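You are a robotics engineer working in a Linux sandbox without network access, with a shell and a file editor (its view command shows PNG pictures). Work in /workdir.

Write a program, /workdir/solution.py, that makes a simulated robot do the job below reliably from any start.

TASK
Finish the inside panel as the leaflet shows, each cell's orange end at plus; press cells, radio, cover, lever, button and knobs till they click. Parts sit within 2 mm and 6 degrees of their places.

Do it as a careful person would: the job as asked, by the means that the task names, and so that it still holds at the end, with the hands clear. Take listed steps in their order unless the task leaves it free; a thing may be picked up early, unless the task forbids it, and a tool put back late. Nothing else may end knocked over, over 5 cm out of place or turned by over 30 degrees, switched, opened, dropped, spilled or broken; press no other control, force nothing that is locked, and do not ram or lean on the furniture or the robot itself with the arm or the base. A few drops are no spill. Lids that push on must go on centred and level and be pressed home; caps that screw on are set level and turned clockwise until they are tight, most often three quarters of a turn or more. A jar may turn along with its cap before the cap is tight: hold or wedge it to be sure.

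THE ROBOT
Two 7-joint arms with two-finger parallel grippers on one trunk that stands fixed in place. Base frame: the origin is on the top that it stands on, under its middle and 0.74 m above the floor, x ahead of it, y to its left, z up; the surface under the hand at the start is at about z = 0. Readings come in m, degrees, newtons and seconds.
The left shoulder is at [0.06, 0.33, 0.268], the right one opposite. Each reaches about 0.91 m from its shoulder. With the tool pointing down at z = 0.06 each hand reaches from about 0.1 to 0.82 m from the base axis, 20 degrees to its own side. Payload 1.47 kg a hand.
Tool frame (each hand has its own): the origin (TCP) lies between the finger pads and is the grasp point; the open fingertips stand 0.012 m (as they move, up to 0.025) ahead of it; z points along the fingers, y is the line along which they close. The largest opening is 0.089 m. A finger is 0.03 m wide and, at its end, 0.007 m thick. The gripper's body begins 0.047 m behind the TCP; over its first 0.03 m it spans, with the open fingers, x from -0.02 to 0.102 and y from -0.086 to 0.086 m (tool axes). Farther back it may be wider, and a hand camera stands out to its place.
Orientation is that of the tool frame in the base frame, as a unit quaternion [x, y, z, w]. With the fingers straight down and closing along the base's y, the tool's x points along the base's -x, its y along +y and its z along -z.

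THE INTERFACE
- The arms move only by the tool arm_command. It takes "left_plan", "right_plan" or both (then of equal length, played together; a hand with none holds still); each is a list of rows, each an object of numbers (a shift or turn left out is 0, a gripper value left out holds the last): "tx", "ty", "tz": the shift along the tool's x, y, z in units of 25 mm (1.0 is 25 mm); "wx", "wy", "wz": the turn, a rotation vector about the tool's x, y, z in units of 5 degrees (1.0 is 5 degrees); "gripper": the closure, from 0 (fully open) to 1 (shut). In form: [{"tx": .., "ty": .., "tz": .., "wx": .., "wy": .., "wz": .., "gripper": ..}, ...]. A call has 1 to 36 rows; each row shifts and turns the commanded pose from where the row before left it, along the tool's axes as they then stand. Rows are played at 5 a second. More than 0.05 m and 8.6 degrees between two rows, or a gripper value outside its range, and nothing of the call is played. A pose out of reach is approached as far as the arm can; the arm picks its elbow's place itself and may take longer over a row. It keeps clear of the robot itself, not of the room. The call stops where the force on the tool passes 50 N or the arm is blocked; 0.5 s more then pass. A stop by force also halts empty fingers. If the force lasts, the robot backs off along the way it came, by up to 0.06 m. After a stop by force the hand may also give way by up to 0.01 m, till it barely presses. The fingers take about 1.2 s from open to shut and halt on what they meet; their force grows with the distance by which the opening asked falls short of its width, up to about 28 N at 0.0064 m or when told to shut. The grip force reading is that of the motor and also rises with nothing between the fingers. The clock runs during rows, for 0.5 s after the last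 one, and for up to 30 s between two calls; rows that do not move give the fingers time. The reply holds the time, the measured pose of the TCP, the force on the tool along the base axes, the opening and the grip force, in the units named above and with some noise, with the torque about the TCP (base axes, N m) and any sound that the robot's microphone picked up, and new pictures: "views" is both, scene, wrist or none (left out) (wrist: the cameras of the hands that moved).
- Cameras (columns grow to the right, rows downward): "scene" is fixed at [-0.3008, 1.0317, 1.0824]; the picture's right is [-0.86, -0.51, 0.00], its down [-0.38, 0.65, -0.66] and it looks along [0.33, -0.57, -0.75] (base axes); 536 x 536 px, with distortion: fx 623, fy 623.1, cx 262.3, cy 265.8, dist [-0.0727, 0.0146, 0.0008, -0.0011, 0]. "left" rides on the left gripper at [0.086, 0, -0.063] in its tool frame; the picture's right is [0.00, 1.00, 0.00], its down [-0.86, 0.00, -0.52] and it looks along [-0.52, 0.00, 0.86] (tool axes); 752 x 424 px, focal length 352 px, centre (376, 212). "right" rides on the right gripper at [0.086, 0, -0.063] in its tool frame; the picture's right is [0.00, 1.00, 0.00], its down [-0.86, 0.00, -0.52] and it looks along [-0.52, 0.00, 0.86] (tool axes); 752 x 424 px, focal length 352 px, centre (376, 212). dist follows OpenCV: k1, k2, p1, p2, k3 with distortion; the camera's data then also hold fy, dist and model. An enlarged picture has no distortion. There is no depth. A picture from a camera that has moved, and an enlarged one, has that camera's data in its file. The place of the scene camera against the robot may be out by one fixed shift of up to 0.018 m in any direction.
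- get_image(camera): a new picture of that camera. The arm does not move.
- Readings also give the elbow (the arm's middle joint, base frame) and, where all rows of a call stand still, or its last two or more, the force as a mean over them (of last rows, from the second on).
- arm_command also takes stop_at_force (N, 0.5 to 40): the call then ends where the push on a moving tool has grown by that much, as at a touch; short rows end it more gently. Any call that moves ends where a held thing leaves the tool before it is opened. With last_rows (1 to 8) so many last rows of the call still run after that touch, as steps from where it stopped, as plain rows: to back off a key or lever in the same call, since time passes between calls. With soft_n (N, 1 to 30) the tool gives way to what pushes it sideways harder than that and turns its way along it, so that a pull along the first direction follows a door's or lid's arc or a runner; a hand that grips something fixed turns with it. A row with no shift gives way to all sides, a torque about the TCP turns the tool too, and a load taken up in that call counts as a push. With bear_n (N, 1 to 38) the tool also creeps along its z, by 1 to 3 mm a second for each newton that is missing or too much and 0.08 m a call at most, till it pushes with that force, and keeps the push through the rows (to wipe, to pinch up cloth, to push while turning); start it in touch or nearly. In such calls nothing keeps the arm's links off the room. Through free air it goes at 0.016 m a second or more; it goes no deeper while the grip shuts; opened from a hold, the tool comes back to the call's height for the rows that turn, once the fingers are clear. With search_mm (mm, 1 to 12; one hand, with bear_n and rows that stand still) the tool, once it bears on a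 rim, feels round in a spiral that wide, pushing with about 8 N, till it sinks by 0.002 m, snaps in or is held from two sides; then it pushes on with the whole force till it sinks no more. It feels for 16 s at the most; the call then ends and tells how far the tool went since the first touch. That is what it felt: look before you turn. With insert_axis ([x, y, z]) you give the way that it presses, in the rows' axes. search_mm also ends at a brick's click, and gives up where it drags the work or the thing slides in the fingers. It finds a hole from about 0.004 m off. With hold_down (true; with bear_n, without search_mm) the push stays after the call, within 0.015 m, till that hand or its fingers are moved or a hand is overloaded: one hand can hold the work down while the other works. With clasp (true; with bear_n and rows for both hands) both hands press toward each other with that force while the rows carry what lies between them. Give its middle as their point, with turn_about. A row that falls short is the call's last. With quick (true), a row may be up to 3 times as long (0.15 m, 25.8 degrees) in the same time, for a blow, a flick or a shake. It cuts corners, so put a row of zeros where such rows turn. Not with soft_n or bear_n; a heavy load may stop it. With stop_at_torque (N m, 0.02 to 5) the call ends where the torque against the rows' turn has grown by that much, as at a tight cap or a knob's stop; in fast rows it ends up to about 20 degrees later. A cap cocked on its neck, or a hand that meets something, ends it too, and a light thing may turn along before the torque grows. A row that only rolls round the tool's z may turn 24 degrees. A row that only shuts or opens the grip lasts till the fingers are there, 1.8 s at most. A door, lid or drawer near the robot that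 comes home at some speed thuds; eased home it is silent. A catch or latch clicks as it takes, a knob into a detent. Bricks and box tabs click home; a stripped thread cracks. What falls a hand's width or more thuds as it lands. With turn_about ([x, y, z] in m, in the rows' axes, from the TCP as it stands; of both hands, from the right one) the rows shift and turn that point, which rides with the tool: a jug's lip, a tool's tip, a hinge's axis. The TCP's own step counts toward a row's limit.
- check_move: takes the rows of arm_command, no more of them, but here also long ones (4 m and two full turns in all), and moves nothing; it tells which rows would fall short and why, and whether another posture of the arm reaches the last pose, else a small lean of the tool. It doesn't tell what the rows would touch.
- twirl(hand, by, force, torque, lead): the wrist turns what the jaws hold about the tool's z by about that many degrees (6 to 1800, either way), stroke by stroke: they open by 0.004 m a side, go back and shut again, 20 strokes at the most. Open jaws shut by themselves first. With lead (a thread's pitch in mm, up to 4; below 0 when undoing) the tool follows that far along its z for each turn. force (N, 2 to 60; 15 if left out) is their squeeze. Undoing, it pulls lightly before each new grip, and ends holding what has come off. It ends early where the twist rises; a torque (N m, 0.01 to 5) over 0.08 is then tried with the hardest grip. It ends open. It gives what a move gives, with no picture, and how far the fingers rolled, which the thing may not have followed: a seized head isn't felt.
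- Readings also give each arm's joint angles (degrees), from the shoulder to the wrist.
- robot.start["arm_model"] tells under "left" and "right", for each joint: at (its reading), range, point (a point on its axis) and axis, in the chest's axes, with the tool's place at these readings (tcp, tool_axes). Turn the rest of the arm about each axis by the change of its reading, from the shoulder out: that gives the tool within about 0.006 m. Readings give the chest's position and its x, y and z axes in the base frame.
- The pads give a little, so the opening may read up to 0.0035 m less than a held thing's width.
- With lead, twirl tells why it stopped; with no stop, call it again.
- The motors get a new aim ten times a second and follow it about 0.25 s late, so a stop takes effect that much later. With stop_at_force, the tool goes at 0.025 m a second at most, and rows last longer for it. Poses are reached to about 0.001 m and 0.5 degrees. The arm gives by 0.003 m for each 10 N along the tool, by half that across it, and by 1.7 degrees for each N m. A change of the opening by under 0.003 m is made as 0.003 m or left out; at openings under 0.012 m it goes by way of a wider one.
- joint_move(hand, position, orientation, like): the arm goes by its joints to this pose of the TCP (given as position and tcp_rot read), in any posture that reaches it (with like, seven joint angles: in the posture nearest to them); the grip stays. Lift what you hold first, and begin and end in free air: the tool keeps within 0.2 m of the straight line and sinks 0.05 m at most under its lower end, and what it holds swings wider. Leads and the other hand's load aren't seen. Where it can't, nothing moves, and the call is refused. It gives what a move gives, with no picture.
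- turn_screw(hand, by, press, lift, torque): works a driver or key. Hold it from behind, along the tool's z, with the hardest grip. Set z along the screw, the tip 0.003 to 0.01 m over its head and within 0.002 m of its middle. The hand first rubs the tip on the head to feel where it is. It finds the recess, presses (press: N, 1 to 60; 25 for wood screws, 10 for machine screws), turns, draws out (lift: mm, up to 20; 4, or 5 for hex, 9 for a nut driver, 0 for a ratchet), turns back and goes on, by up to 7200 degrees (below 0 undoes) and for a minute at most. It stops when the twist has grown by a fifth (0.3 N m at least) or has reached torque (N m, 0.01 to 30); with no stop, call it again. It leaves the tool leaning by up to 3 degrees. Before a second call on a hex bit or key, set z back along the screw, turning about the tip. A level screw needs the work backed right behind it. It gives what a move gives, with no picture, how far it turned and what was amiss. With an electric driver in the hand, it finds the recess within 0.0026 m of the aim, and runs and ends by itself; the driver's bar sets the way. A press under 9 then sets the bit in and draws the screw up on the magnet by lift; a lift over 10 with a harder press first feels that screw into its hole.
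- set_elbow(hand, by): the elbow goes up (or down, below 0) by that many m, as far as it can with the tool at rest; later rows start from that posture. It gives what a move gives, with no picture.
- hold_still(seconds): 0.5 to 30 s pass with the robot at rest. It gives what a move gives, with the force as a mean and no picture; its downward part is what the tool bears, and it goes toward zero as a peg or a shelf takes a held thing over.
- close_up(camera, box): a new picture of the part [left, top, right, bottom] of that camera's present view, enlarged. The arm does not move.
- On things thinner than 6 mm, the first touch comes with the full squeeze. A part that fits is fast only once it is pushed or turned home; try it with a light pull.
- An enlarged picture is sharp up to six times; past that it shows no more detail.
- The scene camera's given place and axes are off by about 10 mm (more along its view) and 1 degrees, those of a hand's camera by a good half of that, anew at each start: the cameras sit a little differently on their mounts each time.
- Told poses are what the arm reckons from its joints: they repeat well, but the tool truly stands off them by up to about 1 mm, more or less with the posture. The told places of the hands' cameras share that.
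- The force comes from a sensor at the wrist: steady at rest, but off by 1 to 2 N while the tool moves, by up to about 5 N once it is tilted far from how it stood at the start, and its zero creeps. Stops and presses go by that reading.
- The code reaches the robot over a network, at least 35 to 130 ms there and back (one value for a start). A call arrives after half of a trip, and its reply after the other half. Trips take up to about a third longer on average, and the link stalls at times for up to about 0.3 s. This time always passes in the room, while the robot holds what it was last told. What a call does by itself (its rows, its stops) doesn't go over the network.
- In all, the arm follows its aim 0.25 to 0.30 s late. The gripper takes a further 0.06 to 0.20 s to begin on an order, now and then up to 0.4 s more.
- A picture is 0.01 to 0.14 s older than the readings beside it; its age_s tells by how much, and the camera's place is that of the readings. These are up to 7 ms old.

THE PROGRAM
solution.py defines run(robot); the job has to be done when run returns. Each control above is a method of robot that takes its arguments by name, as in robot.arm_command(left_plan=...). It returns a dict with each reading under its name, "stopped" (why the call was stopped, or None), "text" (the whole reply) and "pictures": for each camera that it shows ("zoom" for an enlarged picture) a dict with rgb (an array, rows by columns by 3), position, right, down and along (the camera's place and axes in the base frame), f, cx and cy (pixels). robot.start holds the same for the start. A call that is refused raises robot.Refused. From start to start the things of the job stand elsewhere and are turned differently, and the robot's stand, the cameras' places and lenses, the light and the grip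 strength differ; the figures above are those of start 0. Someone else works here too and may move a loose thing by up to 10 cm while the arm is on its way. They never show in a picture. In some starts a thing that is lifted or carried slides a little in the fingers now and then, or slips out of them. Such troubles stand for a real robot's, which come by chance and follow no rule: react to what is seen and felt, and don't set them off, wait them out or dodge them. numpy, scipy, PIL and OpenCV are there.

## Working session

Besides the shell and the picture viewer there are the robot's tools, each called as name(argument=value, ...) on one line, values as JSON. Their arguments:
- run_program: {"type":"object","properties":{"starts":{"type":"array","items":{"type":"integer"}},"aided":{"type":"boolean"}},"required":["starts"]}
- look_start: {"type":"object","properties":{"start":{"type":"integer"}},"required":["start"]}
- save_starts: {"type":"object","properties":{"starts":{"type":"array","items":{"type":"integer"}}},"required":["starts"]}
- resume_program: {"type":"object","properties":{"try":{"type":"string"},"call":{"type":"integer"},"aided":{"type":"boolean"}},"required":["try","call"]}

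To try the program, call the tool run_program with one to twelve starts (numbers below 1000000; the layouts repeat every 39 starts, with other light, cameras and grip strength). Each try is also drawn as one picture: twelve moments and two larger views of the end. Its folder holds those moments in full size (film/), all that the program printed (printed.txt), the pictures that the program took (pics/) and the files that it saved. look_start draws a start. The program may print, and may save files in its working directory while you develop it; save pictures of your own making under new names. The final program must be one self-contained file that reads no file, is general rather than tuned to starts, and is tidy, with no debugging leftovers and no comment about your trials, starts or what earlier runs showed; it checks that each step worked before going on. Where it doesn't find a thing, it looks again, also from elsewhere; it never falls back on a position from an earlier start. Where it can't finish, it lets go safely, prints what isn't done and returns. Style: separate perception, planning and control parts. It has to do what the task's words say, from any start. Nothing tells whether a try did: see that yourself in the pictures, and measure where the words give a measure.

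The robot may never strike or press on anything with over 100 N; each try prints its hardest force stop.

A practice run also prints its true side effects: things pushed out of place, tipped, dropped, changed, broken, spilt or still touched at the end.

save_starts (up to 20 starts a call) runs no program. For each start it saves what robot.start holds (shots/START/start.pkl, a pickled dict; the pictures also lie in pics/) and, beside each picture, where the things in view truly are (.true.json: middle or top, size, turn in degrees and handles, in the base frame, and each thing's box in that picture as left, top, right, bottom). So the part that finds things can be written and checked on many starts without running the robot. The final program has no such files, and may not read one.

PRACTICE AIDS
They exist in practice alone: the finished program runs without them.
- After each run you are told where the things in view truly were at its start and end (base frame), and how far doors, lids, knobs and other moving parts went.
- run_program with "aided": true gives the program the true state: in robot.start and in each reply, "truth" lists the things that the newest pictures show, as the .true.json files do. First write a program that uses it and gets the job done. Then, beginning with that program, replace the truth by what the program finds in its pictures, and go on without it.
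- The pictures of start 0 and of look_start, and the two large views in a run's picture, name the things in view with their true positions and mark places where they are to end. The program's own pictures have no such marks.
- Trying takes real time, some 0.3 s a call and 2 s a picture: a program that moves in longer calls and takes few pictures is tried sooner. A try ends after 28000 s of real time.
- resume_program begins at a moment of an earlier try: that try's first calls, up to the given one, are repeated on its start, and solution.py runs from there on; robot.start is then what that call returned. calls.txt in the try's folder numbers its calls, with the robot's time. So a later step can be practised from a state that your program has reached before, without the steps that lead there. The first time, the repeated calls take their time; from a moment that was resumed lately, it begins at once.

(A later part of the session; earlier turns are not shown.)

run_program(starts=[219,227,229,232,233,208,210,214,195,197,200,206])

```text
start 219: the program ran to its end; ended at 873 s after 419 calls; force stops 0; side effects: none; picture: runs/033_start219/film.png
truly, at the start (base frame, m): cell carrier middle [0.252, -0.032, 0.011], turned -93.0 degrees; return spring cassette middle [0.365, 0.304, 0.009], turned 75.0 degrees; lever spindle middle [0.136, 0.651, 0.025], turned -79.0 degrees; radio module middle [0.409, 0.599, 0.005], turned -119.0 degrees; alkaline cell middle [0.159, 0.093, 0.012], turned -93.0 degrees; alkaline cell middle [0.156, 0.045, 0.012], turned 87.0 degrees; alkaline cell middle [0.154, -0.003, 0.012], turned 87.0 degrees; alkaline cell middle [0.152, -0.051, 0.012], turned -93.0 degrees; cell cover middle [0.508, -0.071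, 0.009], turned -43.0 degrees; paddle lever middle [0.394, 0.184, 0.01], turned -105.0 degrees; thumb turn knob middle [0.169, 0.318, 0.013], turned -20.0 degrees; privacy turn knob middle [0.379, 0.482, 0.013], turned -130.0 degrees; inside panel leaflet middle [0.573, 0.263, 0.133], turned -85.0 degrees; lever parts board middle [0.185, 0.584, 0.013], turned -79.0 degrees; inside panel housing middle [0.27, 0.25, 0.022], turned -90.0 degrees; cell board middle [0.155, 0.02, 0.005], turned -93.0 degrees
truly, at the end (base frame, m): return spring cassette middle [0.271, 0.262, 0.034], turned -90.0 degrees; radio module middle [0.271, 0.21, 0.033], turned 90.0 degrees; cell cover middle [0.27, 0.14, 0.044], turned -90.0 degrees; paddle lever middle [0.271, 0.236, 0.059], turned -90.0 degrees; lever button middle [0.27, 0.262, 0.075], turned 104.0 degrees; thumb turn knob middle [0.27, 0.318, 0.039], turned -89.0 degrees; privacy turn knob middle [0.27, 0.366, 0.039], turned -91.0 degrees; lever parts board middle [0.185, 0.584, 0.013], turned -79.0 degrees
[415, 1 retries] All parts are fitted.
[417, 1 retries] end clock 872.8 cpu 267 wall 1747

start 227: the program ran to its end; ended at 837 s after 437 calls; force stops 0; side effects: none; picture: runs/033_start227/film.png
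truly, at the start (base frame, m): cell carrier middle [0.417, -0.241, 0.011], turned -4.0 degrees; return spring cassette middle [0.295, 0.122, 0.009], turned -32.0 degrees; lever spindle middle [0.175, 0.586, 0.025], turned -85.0 degrees; radio module middle [0.337, 0.198, 0.005], turned -68.0 degrees; alkaline cell middle [0.147, -0.04, 0.012], turned -87.0 degrees; alkaline cell middle [0.15, -0.088, 0.012], turned 93.0 degrees; alkaline cell middle [0.152, -0.136, 0.012], turned 93.0 degrees; alkaline cell middle [0.154, -0.184, 0.012], turned -87.0 degrees; cell cover middle [0.373, -0.048, 0.009], turned -56.0 degrees; paddle lever middle [0.042, 0.588, 0.01], turned 152.0 degrees; lever button middle [0.331, 0.574, 0.007], turned -154.0 degrees; thumb turn knob middle [0.24, 0.475, 0.018], turned -35.0 degrees; privacy turn knob middle [0.214, 0.621, 0.018], turned -169.0 degrees; inside panel leaflet middle [0.503, 0.299, 0.133], turned -82.0 degrees; lever parts board middle [0.217, 0.515, 0.013], turned -85.0 degrees; inside panel housing middle [0.22, 0.2, 0.022], turned -90.0 degrees
truly, at the end (base frame, m): return spring cassette middle [0.22, 0.212, 0.034], turned 90.0 degrees; radio module middle [0.22, 0.16, 0.033], turned 90.0 degrees; cell cover middle [0.22, 0.09, 0.044], turned 90.0 degrees; paddle lever middle [0.22, 0.186, 0.059], turned -90.0 degrees; lever button middle [0.22, 0.212, 0.075], turned -106.0 degrees; thumb turn knob middle [0.22, 0.268, 0.039], turned -91.0 degrees; privacy turn knob middle [0.22, 0.316, 0.039], turned 90.0 degrees
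[432, 2 retries] All parts are fitted.
[435, 2 retries] end clock 836.9 cpu 192 wall 1539

start 229: the program ran to its end; ended at 818 s after 426 calls; force stops 0; side effects: none; picture: runs/033_start229/film.png
truly, at the start (base frame, m): cell carrier middle [0.386, -0.133, 0.011], turned 93.0 degrees; return spring cassette middle [0.368, 0.021, 0.009], turned -36.0 degrees; lever spindle middle [0.248, 0.442, 0.025], turned -92.0 degrees; radio module middle [0.159, 0.039, 0.005], turned 141.0 degrees; alkaline cell middle [0.238, -0.188, 0.012], turned -110.0 degrees; alkaline cell middle [0.221, -0.233, 0.012], turned 70.0 degrees; alkaline cell middle [0.205, -0.278, 0.012], turned 70.0 degrees; alkaline cell middle [0.188, -0.323, 0.012], turned -110.0 degrees; cell cover middle [0.339, -0.25, 0.009], turned 100.0 degrees; paddle lever middle [0.079, 0.081, 0.01], turned -59.0 degrees; lever button middle [0.201, 0.53, 0.007], turned 153.0 degrees; thumb turn knob middle [0.408, 0.419, 0.013], turned -138.0 degrees; privacy turn knob middle [0.287, 0.418, 0.015], turned 84.0 degrees; inside panel leaflet middle [0.587, -0.021, 0.133], turned -95.0 degrees; lever parts board middle [0.28, 0.365, 0.013], turned -92.0 degrees; inside panel housing middle [0.27, 0.05, 0.022], turned -90.0 degrees
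truly, at the end (base frame, m): return spring cassette middle [0.271, 0.062, 0.034], turned -90.0 degrees; radio module middle [0.27, 0.011, 0.033], turned -90.0 degrees; cell cover middle [0.27, -0.059, 0.044], turned 90.0 degrees; paddle lever middle [0.271, 0.037, 0.059], turned -89.0 degrees; lever button middle [0.27, 0.063, 0.075], turned 106.0 degrees; thumb turn knob middle [0.27, 0.119, 0.039], turned -89.0 degrees; privacy turn knob middle [0.27, 0.167, 0.039], turned 90.0 degrees
[422, 0 retries] All parts are fitted.
[424, 0 retries] end clock 817.5 cpu 197 wall 1562

start 232: the program ran to its end; ended at 978 s after 459 calls; force stops 0; side effects: none; picture: runs/033_start232/film.png
truly, at the start (base frame, m): cell carrier middle [0.032, -0.206, 0.011], turned 86.0 degrees; return spring cassette middle [0.081, 0.166, 0.009], turned -167.0 degrees; lever spindle middle [0.178, 0.444, 0.025], turned -87.0 degrees; radio module middle [0.399, 0.395, 0.005], turned 67.0 degrees; alkaline cell middle [0.199, -0.182, 0.012], turned -90.0 degrees; alkaline cell middle [0.199, -0.23, 0.012], turned 90.0 degrees; alkaline cell middle [0.199, -0.278, 0.012], turned 90.0 degrees; alkaline cell middle [0.199, -0.326, 0.012], turned -90.0 degrees; cell cover middle [0.305, -0.214, 0.009], turned 81.0 degrees; paddle lever middle [0.181, 0.299, 0.017], turned 97.0 degrees; lever button middle [0.091, 0.235, 0.007], turned -5.0 degrees; thumb turn knob middle [0.376, 0.489, 0.013], turned -76.0 degrees; privacy turn knob middle [0.348, 0.026, 0.013], turned -113.0 degrees; inside panel leaflet middle [0.514, 0.12, 0.133], turned -83.0 degrees; lever parts board middle [0.217, 0.371, 0.013], turned -87.0 degrees; inside panel housing middle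 [0.22, 0.05, 0.022], turned -90.0 degrees
truly, at the end (base frame, m): return spring cassette middle [0.22, 0.063, 0.034], turned 90.0 degrees; radio module middle [0.22, 0.01, 0.033], turned 90.0 degrees; cell cover middle [0.22, -0.06, 0.044], turned -90.0 degrees; paddle lever middle [0.22, 0.036, 0.059], turned -89.0 degrees; lever button middle [0.22, 0.062, 0.075], turned 16.0 degrees; thumb turn knob middle [0.22, 0.118, 0.039], turned 90.0 degrees; privacy turn knob middle [0.22, 0.166, 0.039], turned 90.0 degrees
[454, 0 retries] All parts are fitted.
[456, 0 retries] end clock 978.0 cpu 311 wall 1883

start 233: the program ran to its end; ended at 834 s after 425 calls; force stops 0; side effects: none; picture: runs/033_start233/film.png
truly, at the start (base frame, m): cell carrier middle [0.326, -0.228, 0.011], turned -70.0 degrees; return spring cassette middle [0.447, 0.348, 0.009], turned 118.0 degrees; lever spindle middle [0.193, 0.529, 0.025], turned -85.0 degrees; alkaline cell middle [0.109, -0.003, 0.012], turned -77.0 degrees; alkaline cell middle [0.12, -0.049, 0.012], turned 103.0 degrees; alkaline cell middle [0.131, -0.096, 0.012], turned 103.0 degrees; alkaline cell middle [0.142, -0.143, 0.012], turned -77.0 degrees; cell cover middle [0.384, -0.059, 0.009], turned -125.0 degrees; paddle lever middle [0.205, 0.672, 0.01], turned -149.0 degrees; lever button middle [0.36, 0.075, 0.007], turned -92.0 degrees; thumb turn knob middle [0.369, 0.488, 0.013], turned 118.0 degrees; privacy turn knob middle [0.362, 0.598, 0.013], turned 103.0 degrees; inside panel leaflet middle [0.584, 0.087, 0.133], turned -95.0 degrees; inside panel housing middle [0.27, 0.15, 0.022], turned -90.0 degrees; lever parts board middle [0.234, 0.457, 0.013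], turned -85.0 degrees
truly, at the end (base frame, m): return spring cassette middle [0.27, 0.162, 0.034], turned -90.0 degrees; radio module middle [0.27, 0.11, 0.033], turned 90.0 degrees; cell cover middle [0.27, 0.04, 0.044], turned -90.0 degrees; paddle lever middle [0.27, 0.136, 0.059], turned -90.0 degrees; lever button middle [0.27, 0.162, 0.075], turned -180.0 degrees; thumb turn knob middle [0.27, 0.218, 0.039], turned -90.0 degrees; privacy turn knob middle [0.27, 0.266, 0.039], turned 90.0 degrees
[423, 2 retries] All parts are fitted.
[425, 2 retries] end clock 834.1 cpu 196 wall 1591

start 208: the program ran to its end; ended at 1070 s after 502 calls; force stops 0; side effects: none; picture: runs/033_start208/film.png
truly, at the start (base frame, m): cell carrier middle [0.393, -0.361, 0.011], turned -7.0 degrees; return spring cassette middle [0.451, 0.108, 0.009], turned -53.0 degrees; lever spindle middle [0.252, 0.257, 0.025], turned -90.0 degrees; radio module middle [0.432, 0.036, 0.005], turned -156.0 degrees; alkaline cell middle [0.248, -0.432, 0.012], turned -122.0 degrees; alkaline cell middle [0.223, -0.473, 0.012], turned 58.0 degrees; alkaline cell middle [0.197, -0.513, 0.012], turned 58.0 degrees; alkaline cell middle [0.172, -0.554, 0.012], turned -122.0 degrees; cell cover middle [0.464, -0.595, 0.009], turned 106.0 degrees; paddle lever middle [0.425, -0.04, 0.01], turned 13.0 degrees; lever button middle [0.406, -0.158, 0.007], turned 98.0 degrees; thumb turn knob middle [0.127, 0.075, 0.013], turned -75.0 degrees; privacy turn knob middle [0.041, 0.231, 0.013], turned -105.0 degrees; inside panel leaflet middle [0.592, -0.188, 0.133], turned -93.0 degrees; inside panel housing middle [0.27, -0.15, 0.022], turned -90.0 degrees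; cell board middle [0.209, -0.494, 0.005], turned -122.0 degrees
truly, at the end (base frame, m): return spring cassette middle [0.27, -0.138, 0.034], turned -90.0 degrees; radio module middle [0.271, -0.19, 0.033], turned -91.0 degrees; cell cover middle [0.271, -0.26, 0.044], turned -90.0 degrees; paddle lever middle [0.27, -0.164, 0.059], turned -90.0 degrees; lever button middle [0.27, -0.138, 0.075], turned 180.0 degrees; thumb turn knob middle [0.27, -0.082, 0.039], turned 90.0 degrees; privacy turn knob middle [0.27, -0.034, 0.039], turned 90.0 degrees
[499, 3 retries] All parts are fitted.
[502, 3 retries] end clock 1069.7 cpu 306 wall 1904

start 210: the program ran to its end; ended at 950 s after 454 calls; force stops 1, the hardest at 55 N; side effects: none; picture: runs/033_start210/film.png
truly, at the start (base frame, m): cell carrier middle [0.113, -0.166, 0.011], turned 132.0 degrees; return spring cassette middle [0.32, 0.151, 0.009], turned 161.0 degrees; lever spindle middle [0.098, 0.638, 0.025], turned -103.0 degrees; radio module middle [0.315, 0.248, 0.005], turned -61.0 degrees; alkaline cell middle [0.288, -0.06, 0.012], turned -103.0 degrees; alkaline cell middle [0.277, -0.107, 0.012], turned 77.0 degrees; alkaline cell middle [0.267, -0.154, 0.012], turned 77.0 degrees; alkaline cell middle [0.256, -0.201, 0.012], turned -103.0 degrees; cell cover middle [0.45, -0.099, 0.009], turned 126.0 degrees; paddle lever middle [0.355, 0.489, 0.01], turned 5.0 degrees; lever button middle [0.059, 0.23, 0.007], turned -151.0 degrees; privacy turn knob middle [0.186, 0.63, 0.018], turned -27.0 degrees; inside panel leaflet middle [0.548, 0.203, 0.133], turned -95.0 degrees; inside panel housing middle [0.22, 0.2, 0.022], turned -90.0 degrees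; cell board middle [0.272, -0.132, 0.005], turned -103.0 degrees; lever parts board middle [0.114, 0.556, 0.013], turned -103.0 degrees
truly, at the end (base frame, m): return spring cassette middle [0.219, 0.213, 0.034], turned -90.0 degrees; radio module middle [0.219, 0.161, 0.033], turned -90.0 degrees; cell cover middle [0.219, 0.091, 0.044], turned -90.0 degrees; paddle lever middle [0.22, 0.187, 0.059], turned -90.0 degrees; lever button middle [0.219, 0.213, 0.075], turned -165.0 degrees; thumb turn knob middle [0.219, 0.269, 0.039], turned 90.0 degrees; privacy turn knob middle [0.219, 0.317, 0.039], turned -90.0 degrees
[451, 0 retries] All parts are fitted.
[453, 0 retries] end clock 949.6 cpu 216 wall 1794

start 214: the program ran to its end; ended at 952 s after 479 calls; force stops 0; side effects: none; picture: runs/033_start214/film.png
truly, at the start (base frame, m): cell carrier middle [0.399, -0.351, 0.011], turned 178.0 degrees; return spring cassette middle [0.367, -0.216, 0.009], turned 51.0 degrees; lever spindle middle [0.26, 0.245, 0.025], turned -92.0 degrees; radio module middle [0.177, -0.243, 0.005], turned -139.0 degrees; alkaline cell middle [0.197, -0.418, 0.012], turned -73.0 degrees; alkaline cell middle [0.212, -0.464, 0.012], turned 107.0 degrees; alkaline cell middle [0.226, -0.51, 0.012], turned 107.0 degrees; alkaline cell middle [0.24, -0.556, 0.012], turned -73.0 degrees; cell cover middle [0.432, -0.623, 0.009], turned 68.0 degrees; paddle lever middle [0.41, 0.09, 0.01], turned -83.0 degrees; lever button middle [0.387, -0.089, 0.007], turned 71.0 degrees; thumb turn knob middle [0.167, -0.098, 0.013], turned 154.0 degrees; privacy turn knob middle [0.077, 0.18, 0.013], turned -59.0 degrees; inside panel leaflet middle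 [0.595, -0.125, 0.133], turned -84.0 degrees; inside panel housing middle [0.27, -0.15, 0.022], turned -90.0 degrees; lever parts board middle [0.293, 0.169, 0.013], turned -92.0 degrees
truly, at the end (base frame, m): return spring cassette middle [0.27, -0.138, 0.034], turned 90.0 degrees; radio module middle [0.27, -0.19, 0.033], turned 90.0 degrees; cell cover middle [0.27, -0.26, 0.044], turned 90.0 degrees; paddle lever middle [0.27, -0.164, 0.059], turned -90.0 degrees; lever button middle [0.27, -0.138, 0.075], turned 105.0 degrees; thumb turn knob middle [0.27, -0.082, 0.039], turned 90.0 degrees; privacy turn knob middle [0.27, -0.034, 0.039], turned 90.0 degrees
[476, 2 retries] All parts are fitted.
[478, 2 retries] end clock 952.1 cpu 223 wall 1742

start 195: the program ran to its end; ended at 1100 s after 521 calls; force stops 1, the hardest at 54 N; side effects: none; picture: runs/033_start195/film.png
truly, at the start (base frame, m): cell carrier middle [0.352, 0.03, 0.011], turned -75.0 degrees; return spring cassette middle [0.327, 0.156, 0.009], turned 177.0 degrees; lever spindle middle [0.092, 0.589, 0.025], turned -96.0 degrees; radio module middle [0.373, 0.336, 0.005], turned 11.0 degrees; alkaline cell middle [0.097, -0.002, 0.012], turned -83.0 degrees; alkaline cell middle [0.103, -0.05, 0.012], turned 97.0 degrees; alkaline cell middle [0.109, -0.097, 0.012], turned 97.0 degrees; cell cover middle [0.474, -0.198, 0.009], turned 94.0 degrees; paddle lever middle [0.371, 0.569, 0.01], turned 160.0 degrees; lever button middle [0.025, 0.247, 0.007], turned 122.0 degrees; thumb turn knob middle [0.341, 0.437, 0.013], turned -135.0 degrees; privacy turn knob middle [0.299, 0.25, 0.013], turned 165.0 degrees; inside panel leaflet middle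 [0.547, 0.148, 0.133], turned -95.0 degrees; inside panel housing middle [0.22, 0.2, 0.022], turned -90.0 degrees; lever parts board middle [0.118, 0.511, 0.013], turned -96.0 degrees; cell board middle [0.106, -0.074, 0.005], turned -83.0 degrees
truly, at the end (base frame, m): return spring cassette middle [0.22, 0.213, 0.034], turned -90.0 degrees; radio module middle [0.22, 0.16, 0.032], turned 90.0 degrees; cell cover middle [0.22, 0.09, 0.044], turned 90.0 degrees; paddle lever middle [0.22, 0.186, 0.059], turned -90.0 degrees; lever button middle [0.22, 0.212, 0.075], turned -120.0 degrees; thumb turn knob middle [0.22, 0.268, 0.039], turned -90.0 degrees; privacy turn knob middle [0.22, 0.316, 0.039], turned -90.0 degrees
[519, 2 retries] All parts are fitted.
[521, 2 retries] end clock 1100.2 cpu 295 wall 1914

start 197: the program ran to its end; ended at 1040 s after 548 calls; force stops 1, the hardest at 50 N; side effects: none; picture: runs/033_start197/film.png
truly, at the start (base frame, m): cell carrier middle [0.383, 0.226, 0.011], turned -137.0 degrees; return spring cassette middle [0.426, 0.526, 0.009], turned 61.0 degrees; lever spindle middle [0.126, 0.62, 0.025], turned -67.0 degrees; radio module middle [0.437, 0.074, 0.005], turned 44.0 degrees; alkaline cell middle [0.291, -0.02, 0.012], turned -103.0 degrees; alkaline cell middle [0.28, -0.066, 0.012], turned 77.0 degrees; alkaline cell middle [0.269, -0.113, 0.012], turned 77.0 degrees; alkaline cell middle [0.258, -0.16, 0.012], turned -103.0 degrees; paddle lever middle [0.386, 0.386, 0.01], turned -73.0 degrees; lever button middle [0.292, 0.766, 0.007], turned 123.0 degrees; thumb turn knob middle [0.173, 0.219, 0.013], turned -153.0 degrees; privacy turn knob middle [0.172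, 0.575, 0.018], turned 149.0 degrees; inside panel leaflet middle [0.599, 0.272, 0.133], turned -86.0 degrees; cell board middle [0.274, -0.091, 0.005], turned -103.0 degrees; lever parts board middle [0.188, 0.565, 0.013], turned -67.0 degrees; inside panel housing middle [0.27, 0.25, 0.022], turned -90.0 degrees
truly, at the end (base frame, m): return spring cassette middle [0.27, 0.262, 0.034], turned -90.0 degrees; radio module middle [0.27, 0.21, 0.033], turned -90.0 degrees; cell cover middle [0.27, 0.14, 0.044], turned -90.0 degrees; paddle lever middle [0.271, 0.236, 0.059], turned -89.0 degrees; lever button middle [0.27, 0.262, 0.075], turned 60.0 degrees; thumb turn knob middle [0.27, 0.318, 0.039], turned -90.0 degrees; privacy turn knob middle [0.27, 0.366, 0.039], turned 90.0 degrees
[545, 2 retries] All parts are fitted.
[547, 2 retries] end clock 1040.3 cpu 249 wall 1846

start 200: the program ran to its end; ended at 1005 s after 486 calls; force stops 0; side effects: none; picture: runs/033_start200/film.png
truly, at the start (base frame, m): cell carrier middle [0.35, -0.202, 0.011], turned -68.0 degrees; return spring cassette middle [0.434, 0.036, 0.009], turned 43.0 degrees; lever spindle middle [0.26, 0.566, 0.025], turned -85.0 degrees; radio module middle [0.188, 0.045, 0.005], turned -142.0 degrees; alkaline cell middle [0.185, -0.083, 0.012], turned -101.0 degrees; alkaline cell middle [0.175, -0.13, 0.012], turned 79.0 degrees; alkaline cell middle [0.166, -0.177, 0.012], turned 79.0 degrees; alkaline cell middle [0.156, -0.224, 0.012], turned -101.0 degrees; cell cover middle [0.314, -0.323, 0.009], turned 160.0 degrees; paddle lever middle [0.355, 0.32, 0.012], turned -129.0 degrees; lever button middle [0.185, 0.411, 0.007], turned -165.0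 degrees; thumb turn knob middle [0.445, 0.19, 0.013], turned 65.0 degrees; privacy turn knob middle [0.172, 0.194, 0.013], turned -30.0 degrees; inside panel leaflet middle [0.601, 0.157, 0.133], turned -91.0 degrees; cell board middle [0.171, -0.155, 0.005], turned -101.0 degrees; lever parts board middle [0.301, 0.494, 0.013], turned -85.0 degrees
truly, at the end (base frame, m): return spring cassette middle [0.27, 0.163, 0.034], turned -90.0 degrees; radio module middle [0.27, 0.11, 0.033], turned 90.0 degrees; cell cover middle [0.27, 0.04, 0.044], turned 90.0 degrees; paddle lever middle [0.27, 0.136, 0.059], turned -89.0 degrees; lever button middle [0.27, 0.162, 0.075], turned 105.0 degrees; thumb turn knob middle [0.27, 0.218, 0.039], turned -89.0 degrees; privacy turn knob middle [0.27, 0.266, 0.039], turned -90.0 degrees
[481, 3 retries] All parts are fitted.
[483, 3 retries] end clock 1004.6 cpu 297 wall 1814

start 206: the program ran to its end; ended at 867 s after 448 calls; force stops 0; side effects: none; picture: runs/033_start206/film.png
truly, at the start (base frame, m): cell carrier middle [0.335, -0.11, 0.011], turned -36.0 degrees; return spring cassette middle [0.403, 0.368, 0.009], turned 46.0 degrees; radio module middle [0.373, 0.518, 0.005], turned -173.0 degrees; alkaline cell middle [0.152, -0.008, 0.012], turned -107.0 degrees; alkaline cell middle [0.138, -0.054, 0.012], turned 73.0 degrees; alkaline cell middle [0.123, -0.1, 0.012], turned 73.0 degrees; alkaline cell middle [0.109, -0.146, 0.012], turned -107.0 degrees; cell cover middle [0.365, -0.29, 0.009], turned -138.0 degrees; paddle lever middle [0.27, 0.551, 0.015], turned 169.0 degrees; lever button middle [0.186, 0.241, 0.007], turned 0.0 degrees; thumb turn knob middle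 [0.171, 0.177, 0.013], turned 148.0 degrees; privacy turn knob middle [0.426, 0.112, 0.013], turned -93.0 degrees; inside panel leaflet middle [0.585, 0.175, 0.133], turned -96.0 degrees; inside panel housing middle [0.27, 0.15, 0.022], turned -90.0 degrees; lever parts board middle [0.229, 0.524, 0.013], turned -100.0 degrees; cell board middle [0.13, -0.078, 0.005], turned -107.0 degrees
truly, at the end (base frame, m): return spring cassette middle [0.27, 0.163, 0.034], turned -90.0 degrees; radio module middle [0.27, 0.11, 0.033], turned 90.0 degrees; cell cover middle [0.27, 0.04, 0.044], turned 90.0 degrees; paddle lever middle [0.27, 0.136, 0.059], turned -90.0 degrees; lever button middle [0.27, 0.162, 0.075], turned -180.0 degrees; thumb turn knob middle [0.27, 0.218, 0.039], turned -90.0 degrees; privacy turn knob middle [0.27, 0.266, 0.039], turned 90.0 degrees
[445, 1 retries] All parts are fitted.
[448, 1 retries] end clock 867.0 cpu 202 wall 1611
```

```bash
cd /workdir && ls && ls runs | tail -20 && ls dev/resume.txt 2>/dev/null; wc -l solution.py src/*.py
```

```text
__pycache__
dev
log.txt
pics
runs
shots
solution.py
src
start0
032_start185
032_start187
032_start188
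032_start189
032_start190
032_start191
032_start192
032_start193
033_start195
033_start197
033_start200
033_start206
033_start208
033_start210
033_start214
033_start219
033_start227
033_start229
033_start232
033_start233
  2724 solution.py
   191 src/a_geometry.py
    57 src/b1_hand.py
   191 src/b2_parts.py
   106 src/b3_arm.py
   145 src/b4_world.py
   191 src/c1_fit.py
   129 src/c2_chart.py
   297 src/c3_parts.py
    68 src/d1_grips.py
   211 src/d2_room.py
   296 src/d3_moves.py
   127 src/e1_rig.py
    64 src/e2_mover.py
   223 src/e3_scout.py
   188 src/e4_fitter.py
    93 src/f_job.py
  5301 total
```

```bash
cd /workdir && grep -a PRINT runs/033*/log.txt | cut -c1-220 | head -70; python3 dev/slips2.py 'runs/033*' | head -40
```

```text
runs/033_start195/log.txt:[294 579.2] PRINT Trying again: the spindle lies a little otherwise than it seemed.
runs/033_start195/log.txt:[378 787.7] PRINT Trying again: the right hand did not arrive.
runs/033_start195/log.txt:[519 1095.0] PRINT All parts are fitted.
runs/033_start195/log.txt:[521 1100.2] PRINT end clock 1100.2 cpu 295 wall 1914
runs/033_start197/log.txt:[67 128.6] PRINT Trying again: the radio slipped out of the fingers.
runs/033_start197/log.txt:[363 674.2] PRINT Trying again: the button slipped out of the fingers.
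runs/033_start197/log.txt:[545 1034.7] PRINT All parts are fitted.
runs/033_start197/log.txt:[547 1040.3] PRINT end clock 1040.3 cpu 249 wall 1846
runs/033_start200/log.txt:[278 522.5] PRINT Trying again: the spindle lies a little otherwise than it seemed.
runs/033_start200/log.txt:[385 771.8] PRINT Trying again: the privacy knob slipped out of the fingers.
runs/033_start200/log.txt:[429 875.8] PRINT Trying again: the fingers missed the thumb knob.
runs/033_start200/log.txt:[481 999.2] PRINT All parts are fitted.
runs/033_start200/log.txt:[483 1004.6] PRINT end clock 1004.6 cpu 297 wall 1814
runs/033_start206/log.txt:[223 426.7] PRINT Trying again: the cell lies a little otherwise than it seemed.
runs/033_start206/log.txt:[445 859.5] PRINT All parts are fitted.
runs/033_start206/log.txt:[448 867.0] PRINT end clock 867.0 cpu 202 wall 1611
runs/033_start208/log.txt:[73 175.0] PRINT Trying again: the radio has moved in the fingers.
runs/033_start208/log.txt:[249 510.0] PRINT Trying again: the cover slipped out of the fingers.
runs/033_start208/log.txt:[399 837.1] PRINT Trying again: the privacy knob slipped out of the fingers.
runs/033_start208/log.txt:[499 1062.3] PRINT All parts are fitted.
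runs/033_start208/log.txt:[502 1069.7] PRINT end clock 1069.7 cpu 306 wall 1904
runs/033_start210/log.txt:[451 943.8] PRINT All parts are fitted.
runs/033_start210/log.txt:[453 949.6] PRINT end clock 949.6 cpu 216 wall 1794
runs/033_start214/log.txt:[159 327.0] PRINT Trying again: the cell slipped out of the fingers.
runs/033_start214/log.txt:[362 698.9] PRINT Trying again: the fingers missed the button.
runs/033_start214/log.txt:[476 946.7] PRINT All parts are fitted.
runs/033_start214/log.txt:[478 952.1] PRINT end clock 952.1 cpu 223 wall 1742
runs/033_start219/log.txt:[364 739.8] PRINT Trying again: no free way for the left arm.
runs/033_start219/log.txt:[415 867.7] PRINT All parts are fitted.
runs/033_start219/log.txt:[417 872.8] PRINT end clock 872.8 cpu 267 wall 1747
runs/033_start227/log.txt:[209 394.2] PRINT Trying again: the cell slipped out of the fingers.
runs/033_start227/log.txt:[282 529.2] PRINT Trying again: the cassette has moved in the fingers.
runs/033_start227/log.txt:[432 830.0] PRINT All parts are fitted.
runs/033_start227/log.txt:[435 836.9] PRINT end clock 836.9 cpu 192 wall 1539
runs/033_start229/log.txt:[422 811.8] PRINT All parts are fitted.
runs/033_start229/log.txt:[424 817.5] PRINT end clock 817.5 cpu 197 wall 1562
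runs/033_start232/log.txt:[454 973.4] PRINT All parts are fitted.
runs/033_start232/log.txt:[456 978.0] PRINT end clock 978.0 cpu 311 wall 1883
runs/033_start233/log.txt:[224 414.8] PRINT Trying again: the cover slipped out of the fingers.
runs/033_start233/log.txt:[238 449.8] PRINT Trying again: the left hand did not arrive.
runs/033_start233/log.txt:[423 829.9] PRINT All parts are fitted.
runs/033_start233/log.txt:[425 834.1] PRINT end clock 834.1 cpu 196 wall 1591
033_start197 67 joint radio   from [106. 830. 366.] dt 2.6 tool [271. 210. 108.] end [269. 220.  40.] flew 10
033_start197 363 joint button  from [292. 766.  88.] dt 4.4 tool [392. 440. 101.] end [399. 454.   8.] flew 14
033_start200 385 joint privacy from [337. 239. 115.] dt 1.8 tool [274. 266. 103.] end [260. 237.  46.] flew 32
033_start208 249 joint cover   from [ 464. -597.   90.] dt 2.6 tool [ 462. -522.  111.] end [ 458. -557.    8.] flew 34
033_start208 399 joint privacy from [ 37. 214.  91.] dt 3.4 tool [191. 113. 119.] end [61. 90. 11.] flew 133
033_start214 159 joint cell    from [ 440. -369.  112.] dt 2.3 tool [ 402. -339.  125.] end [ 225. -510.   12.] flew 234
033_start227 209 joint cell    from [ 166. -182.   92.] dt 2.2 tool [221. -64. 134.] end [293.  22.   7.] flew 121
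033_start233 224 arm_c cover   from [384. -59.  35.] dt 1.7 tool [384. -59.  90.] end [402. -64.   8.] flew 18
```

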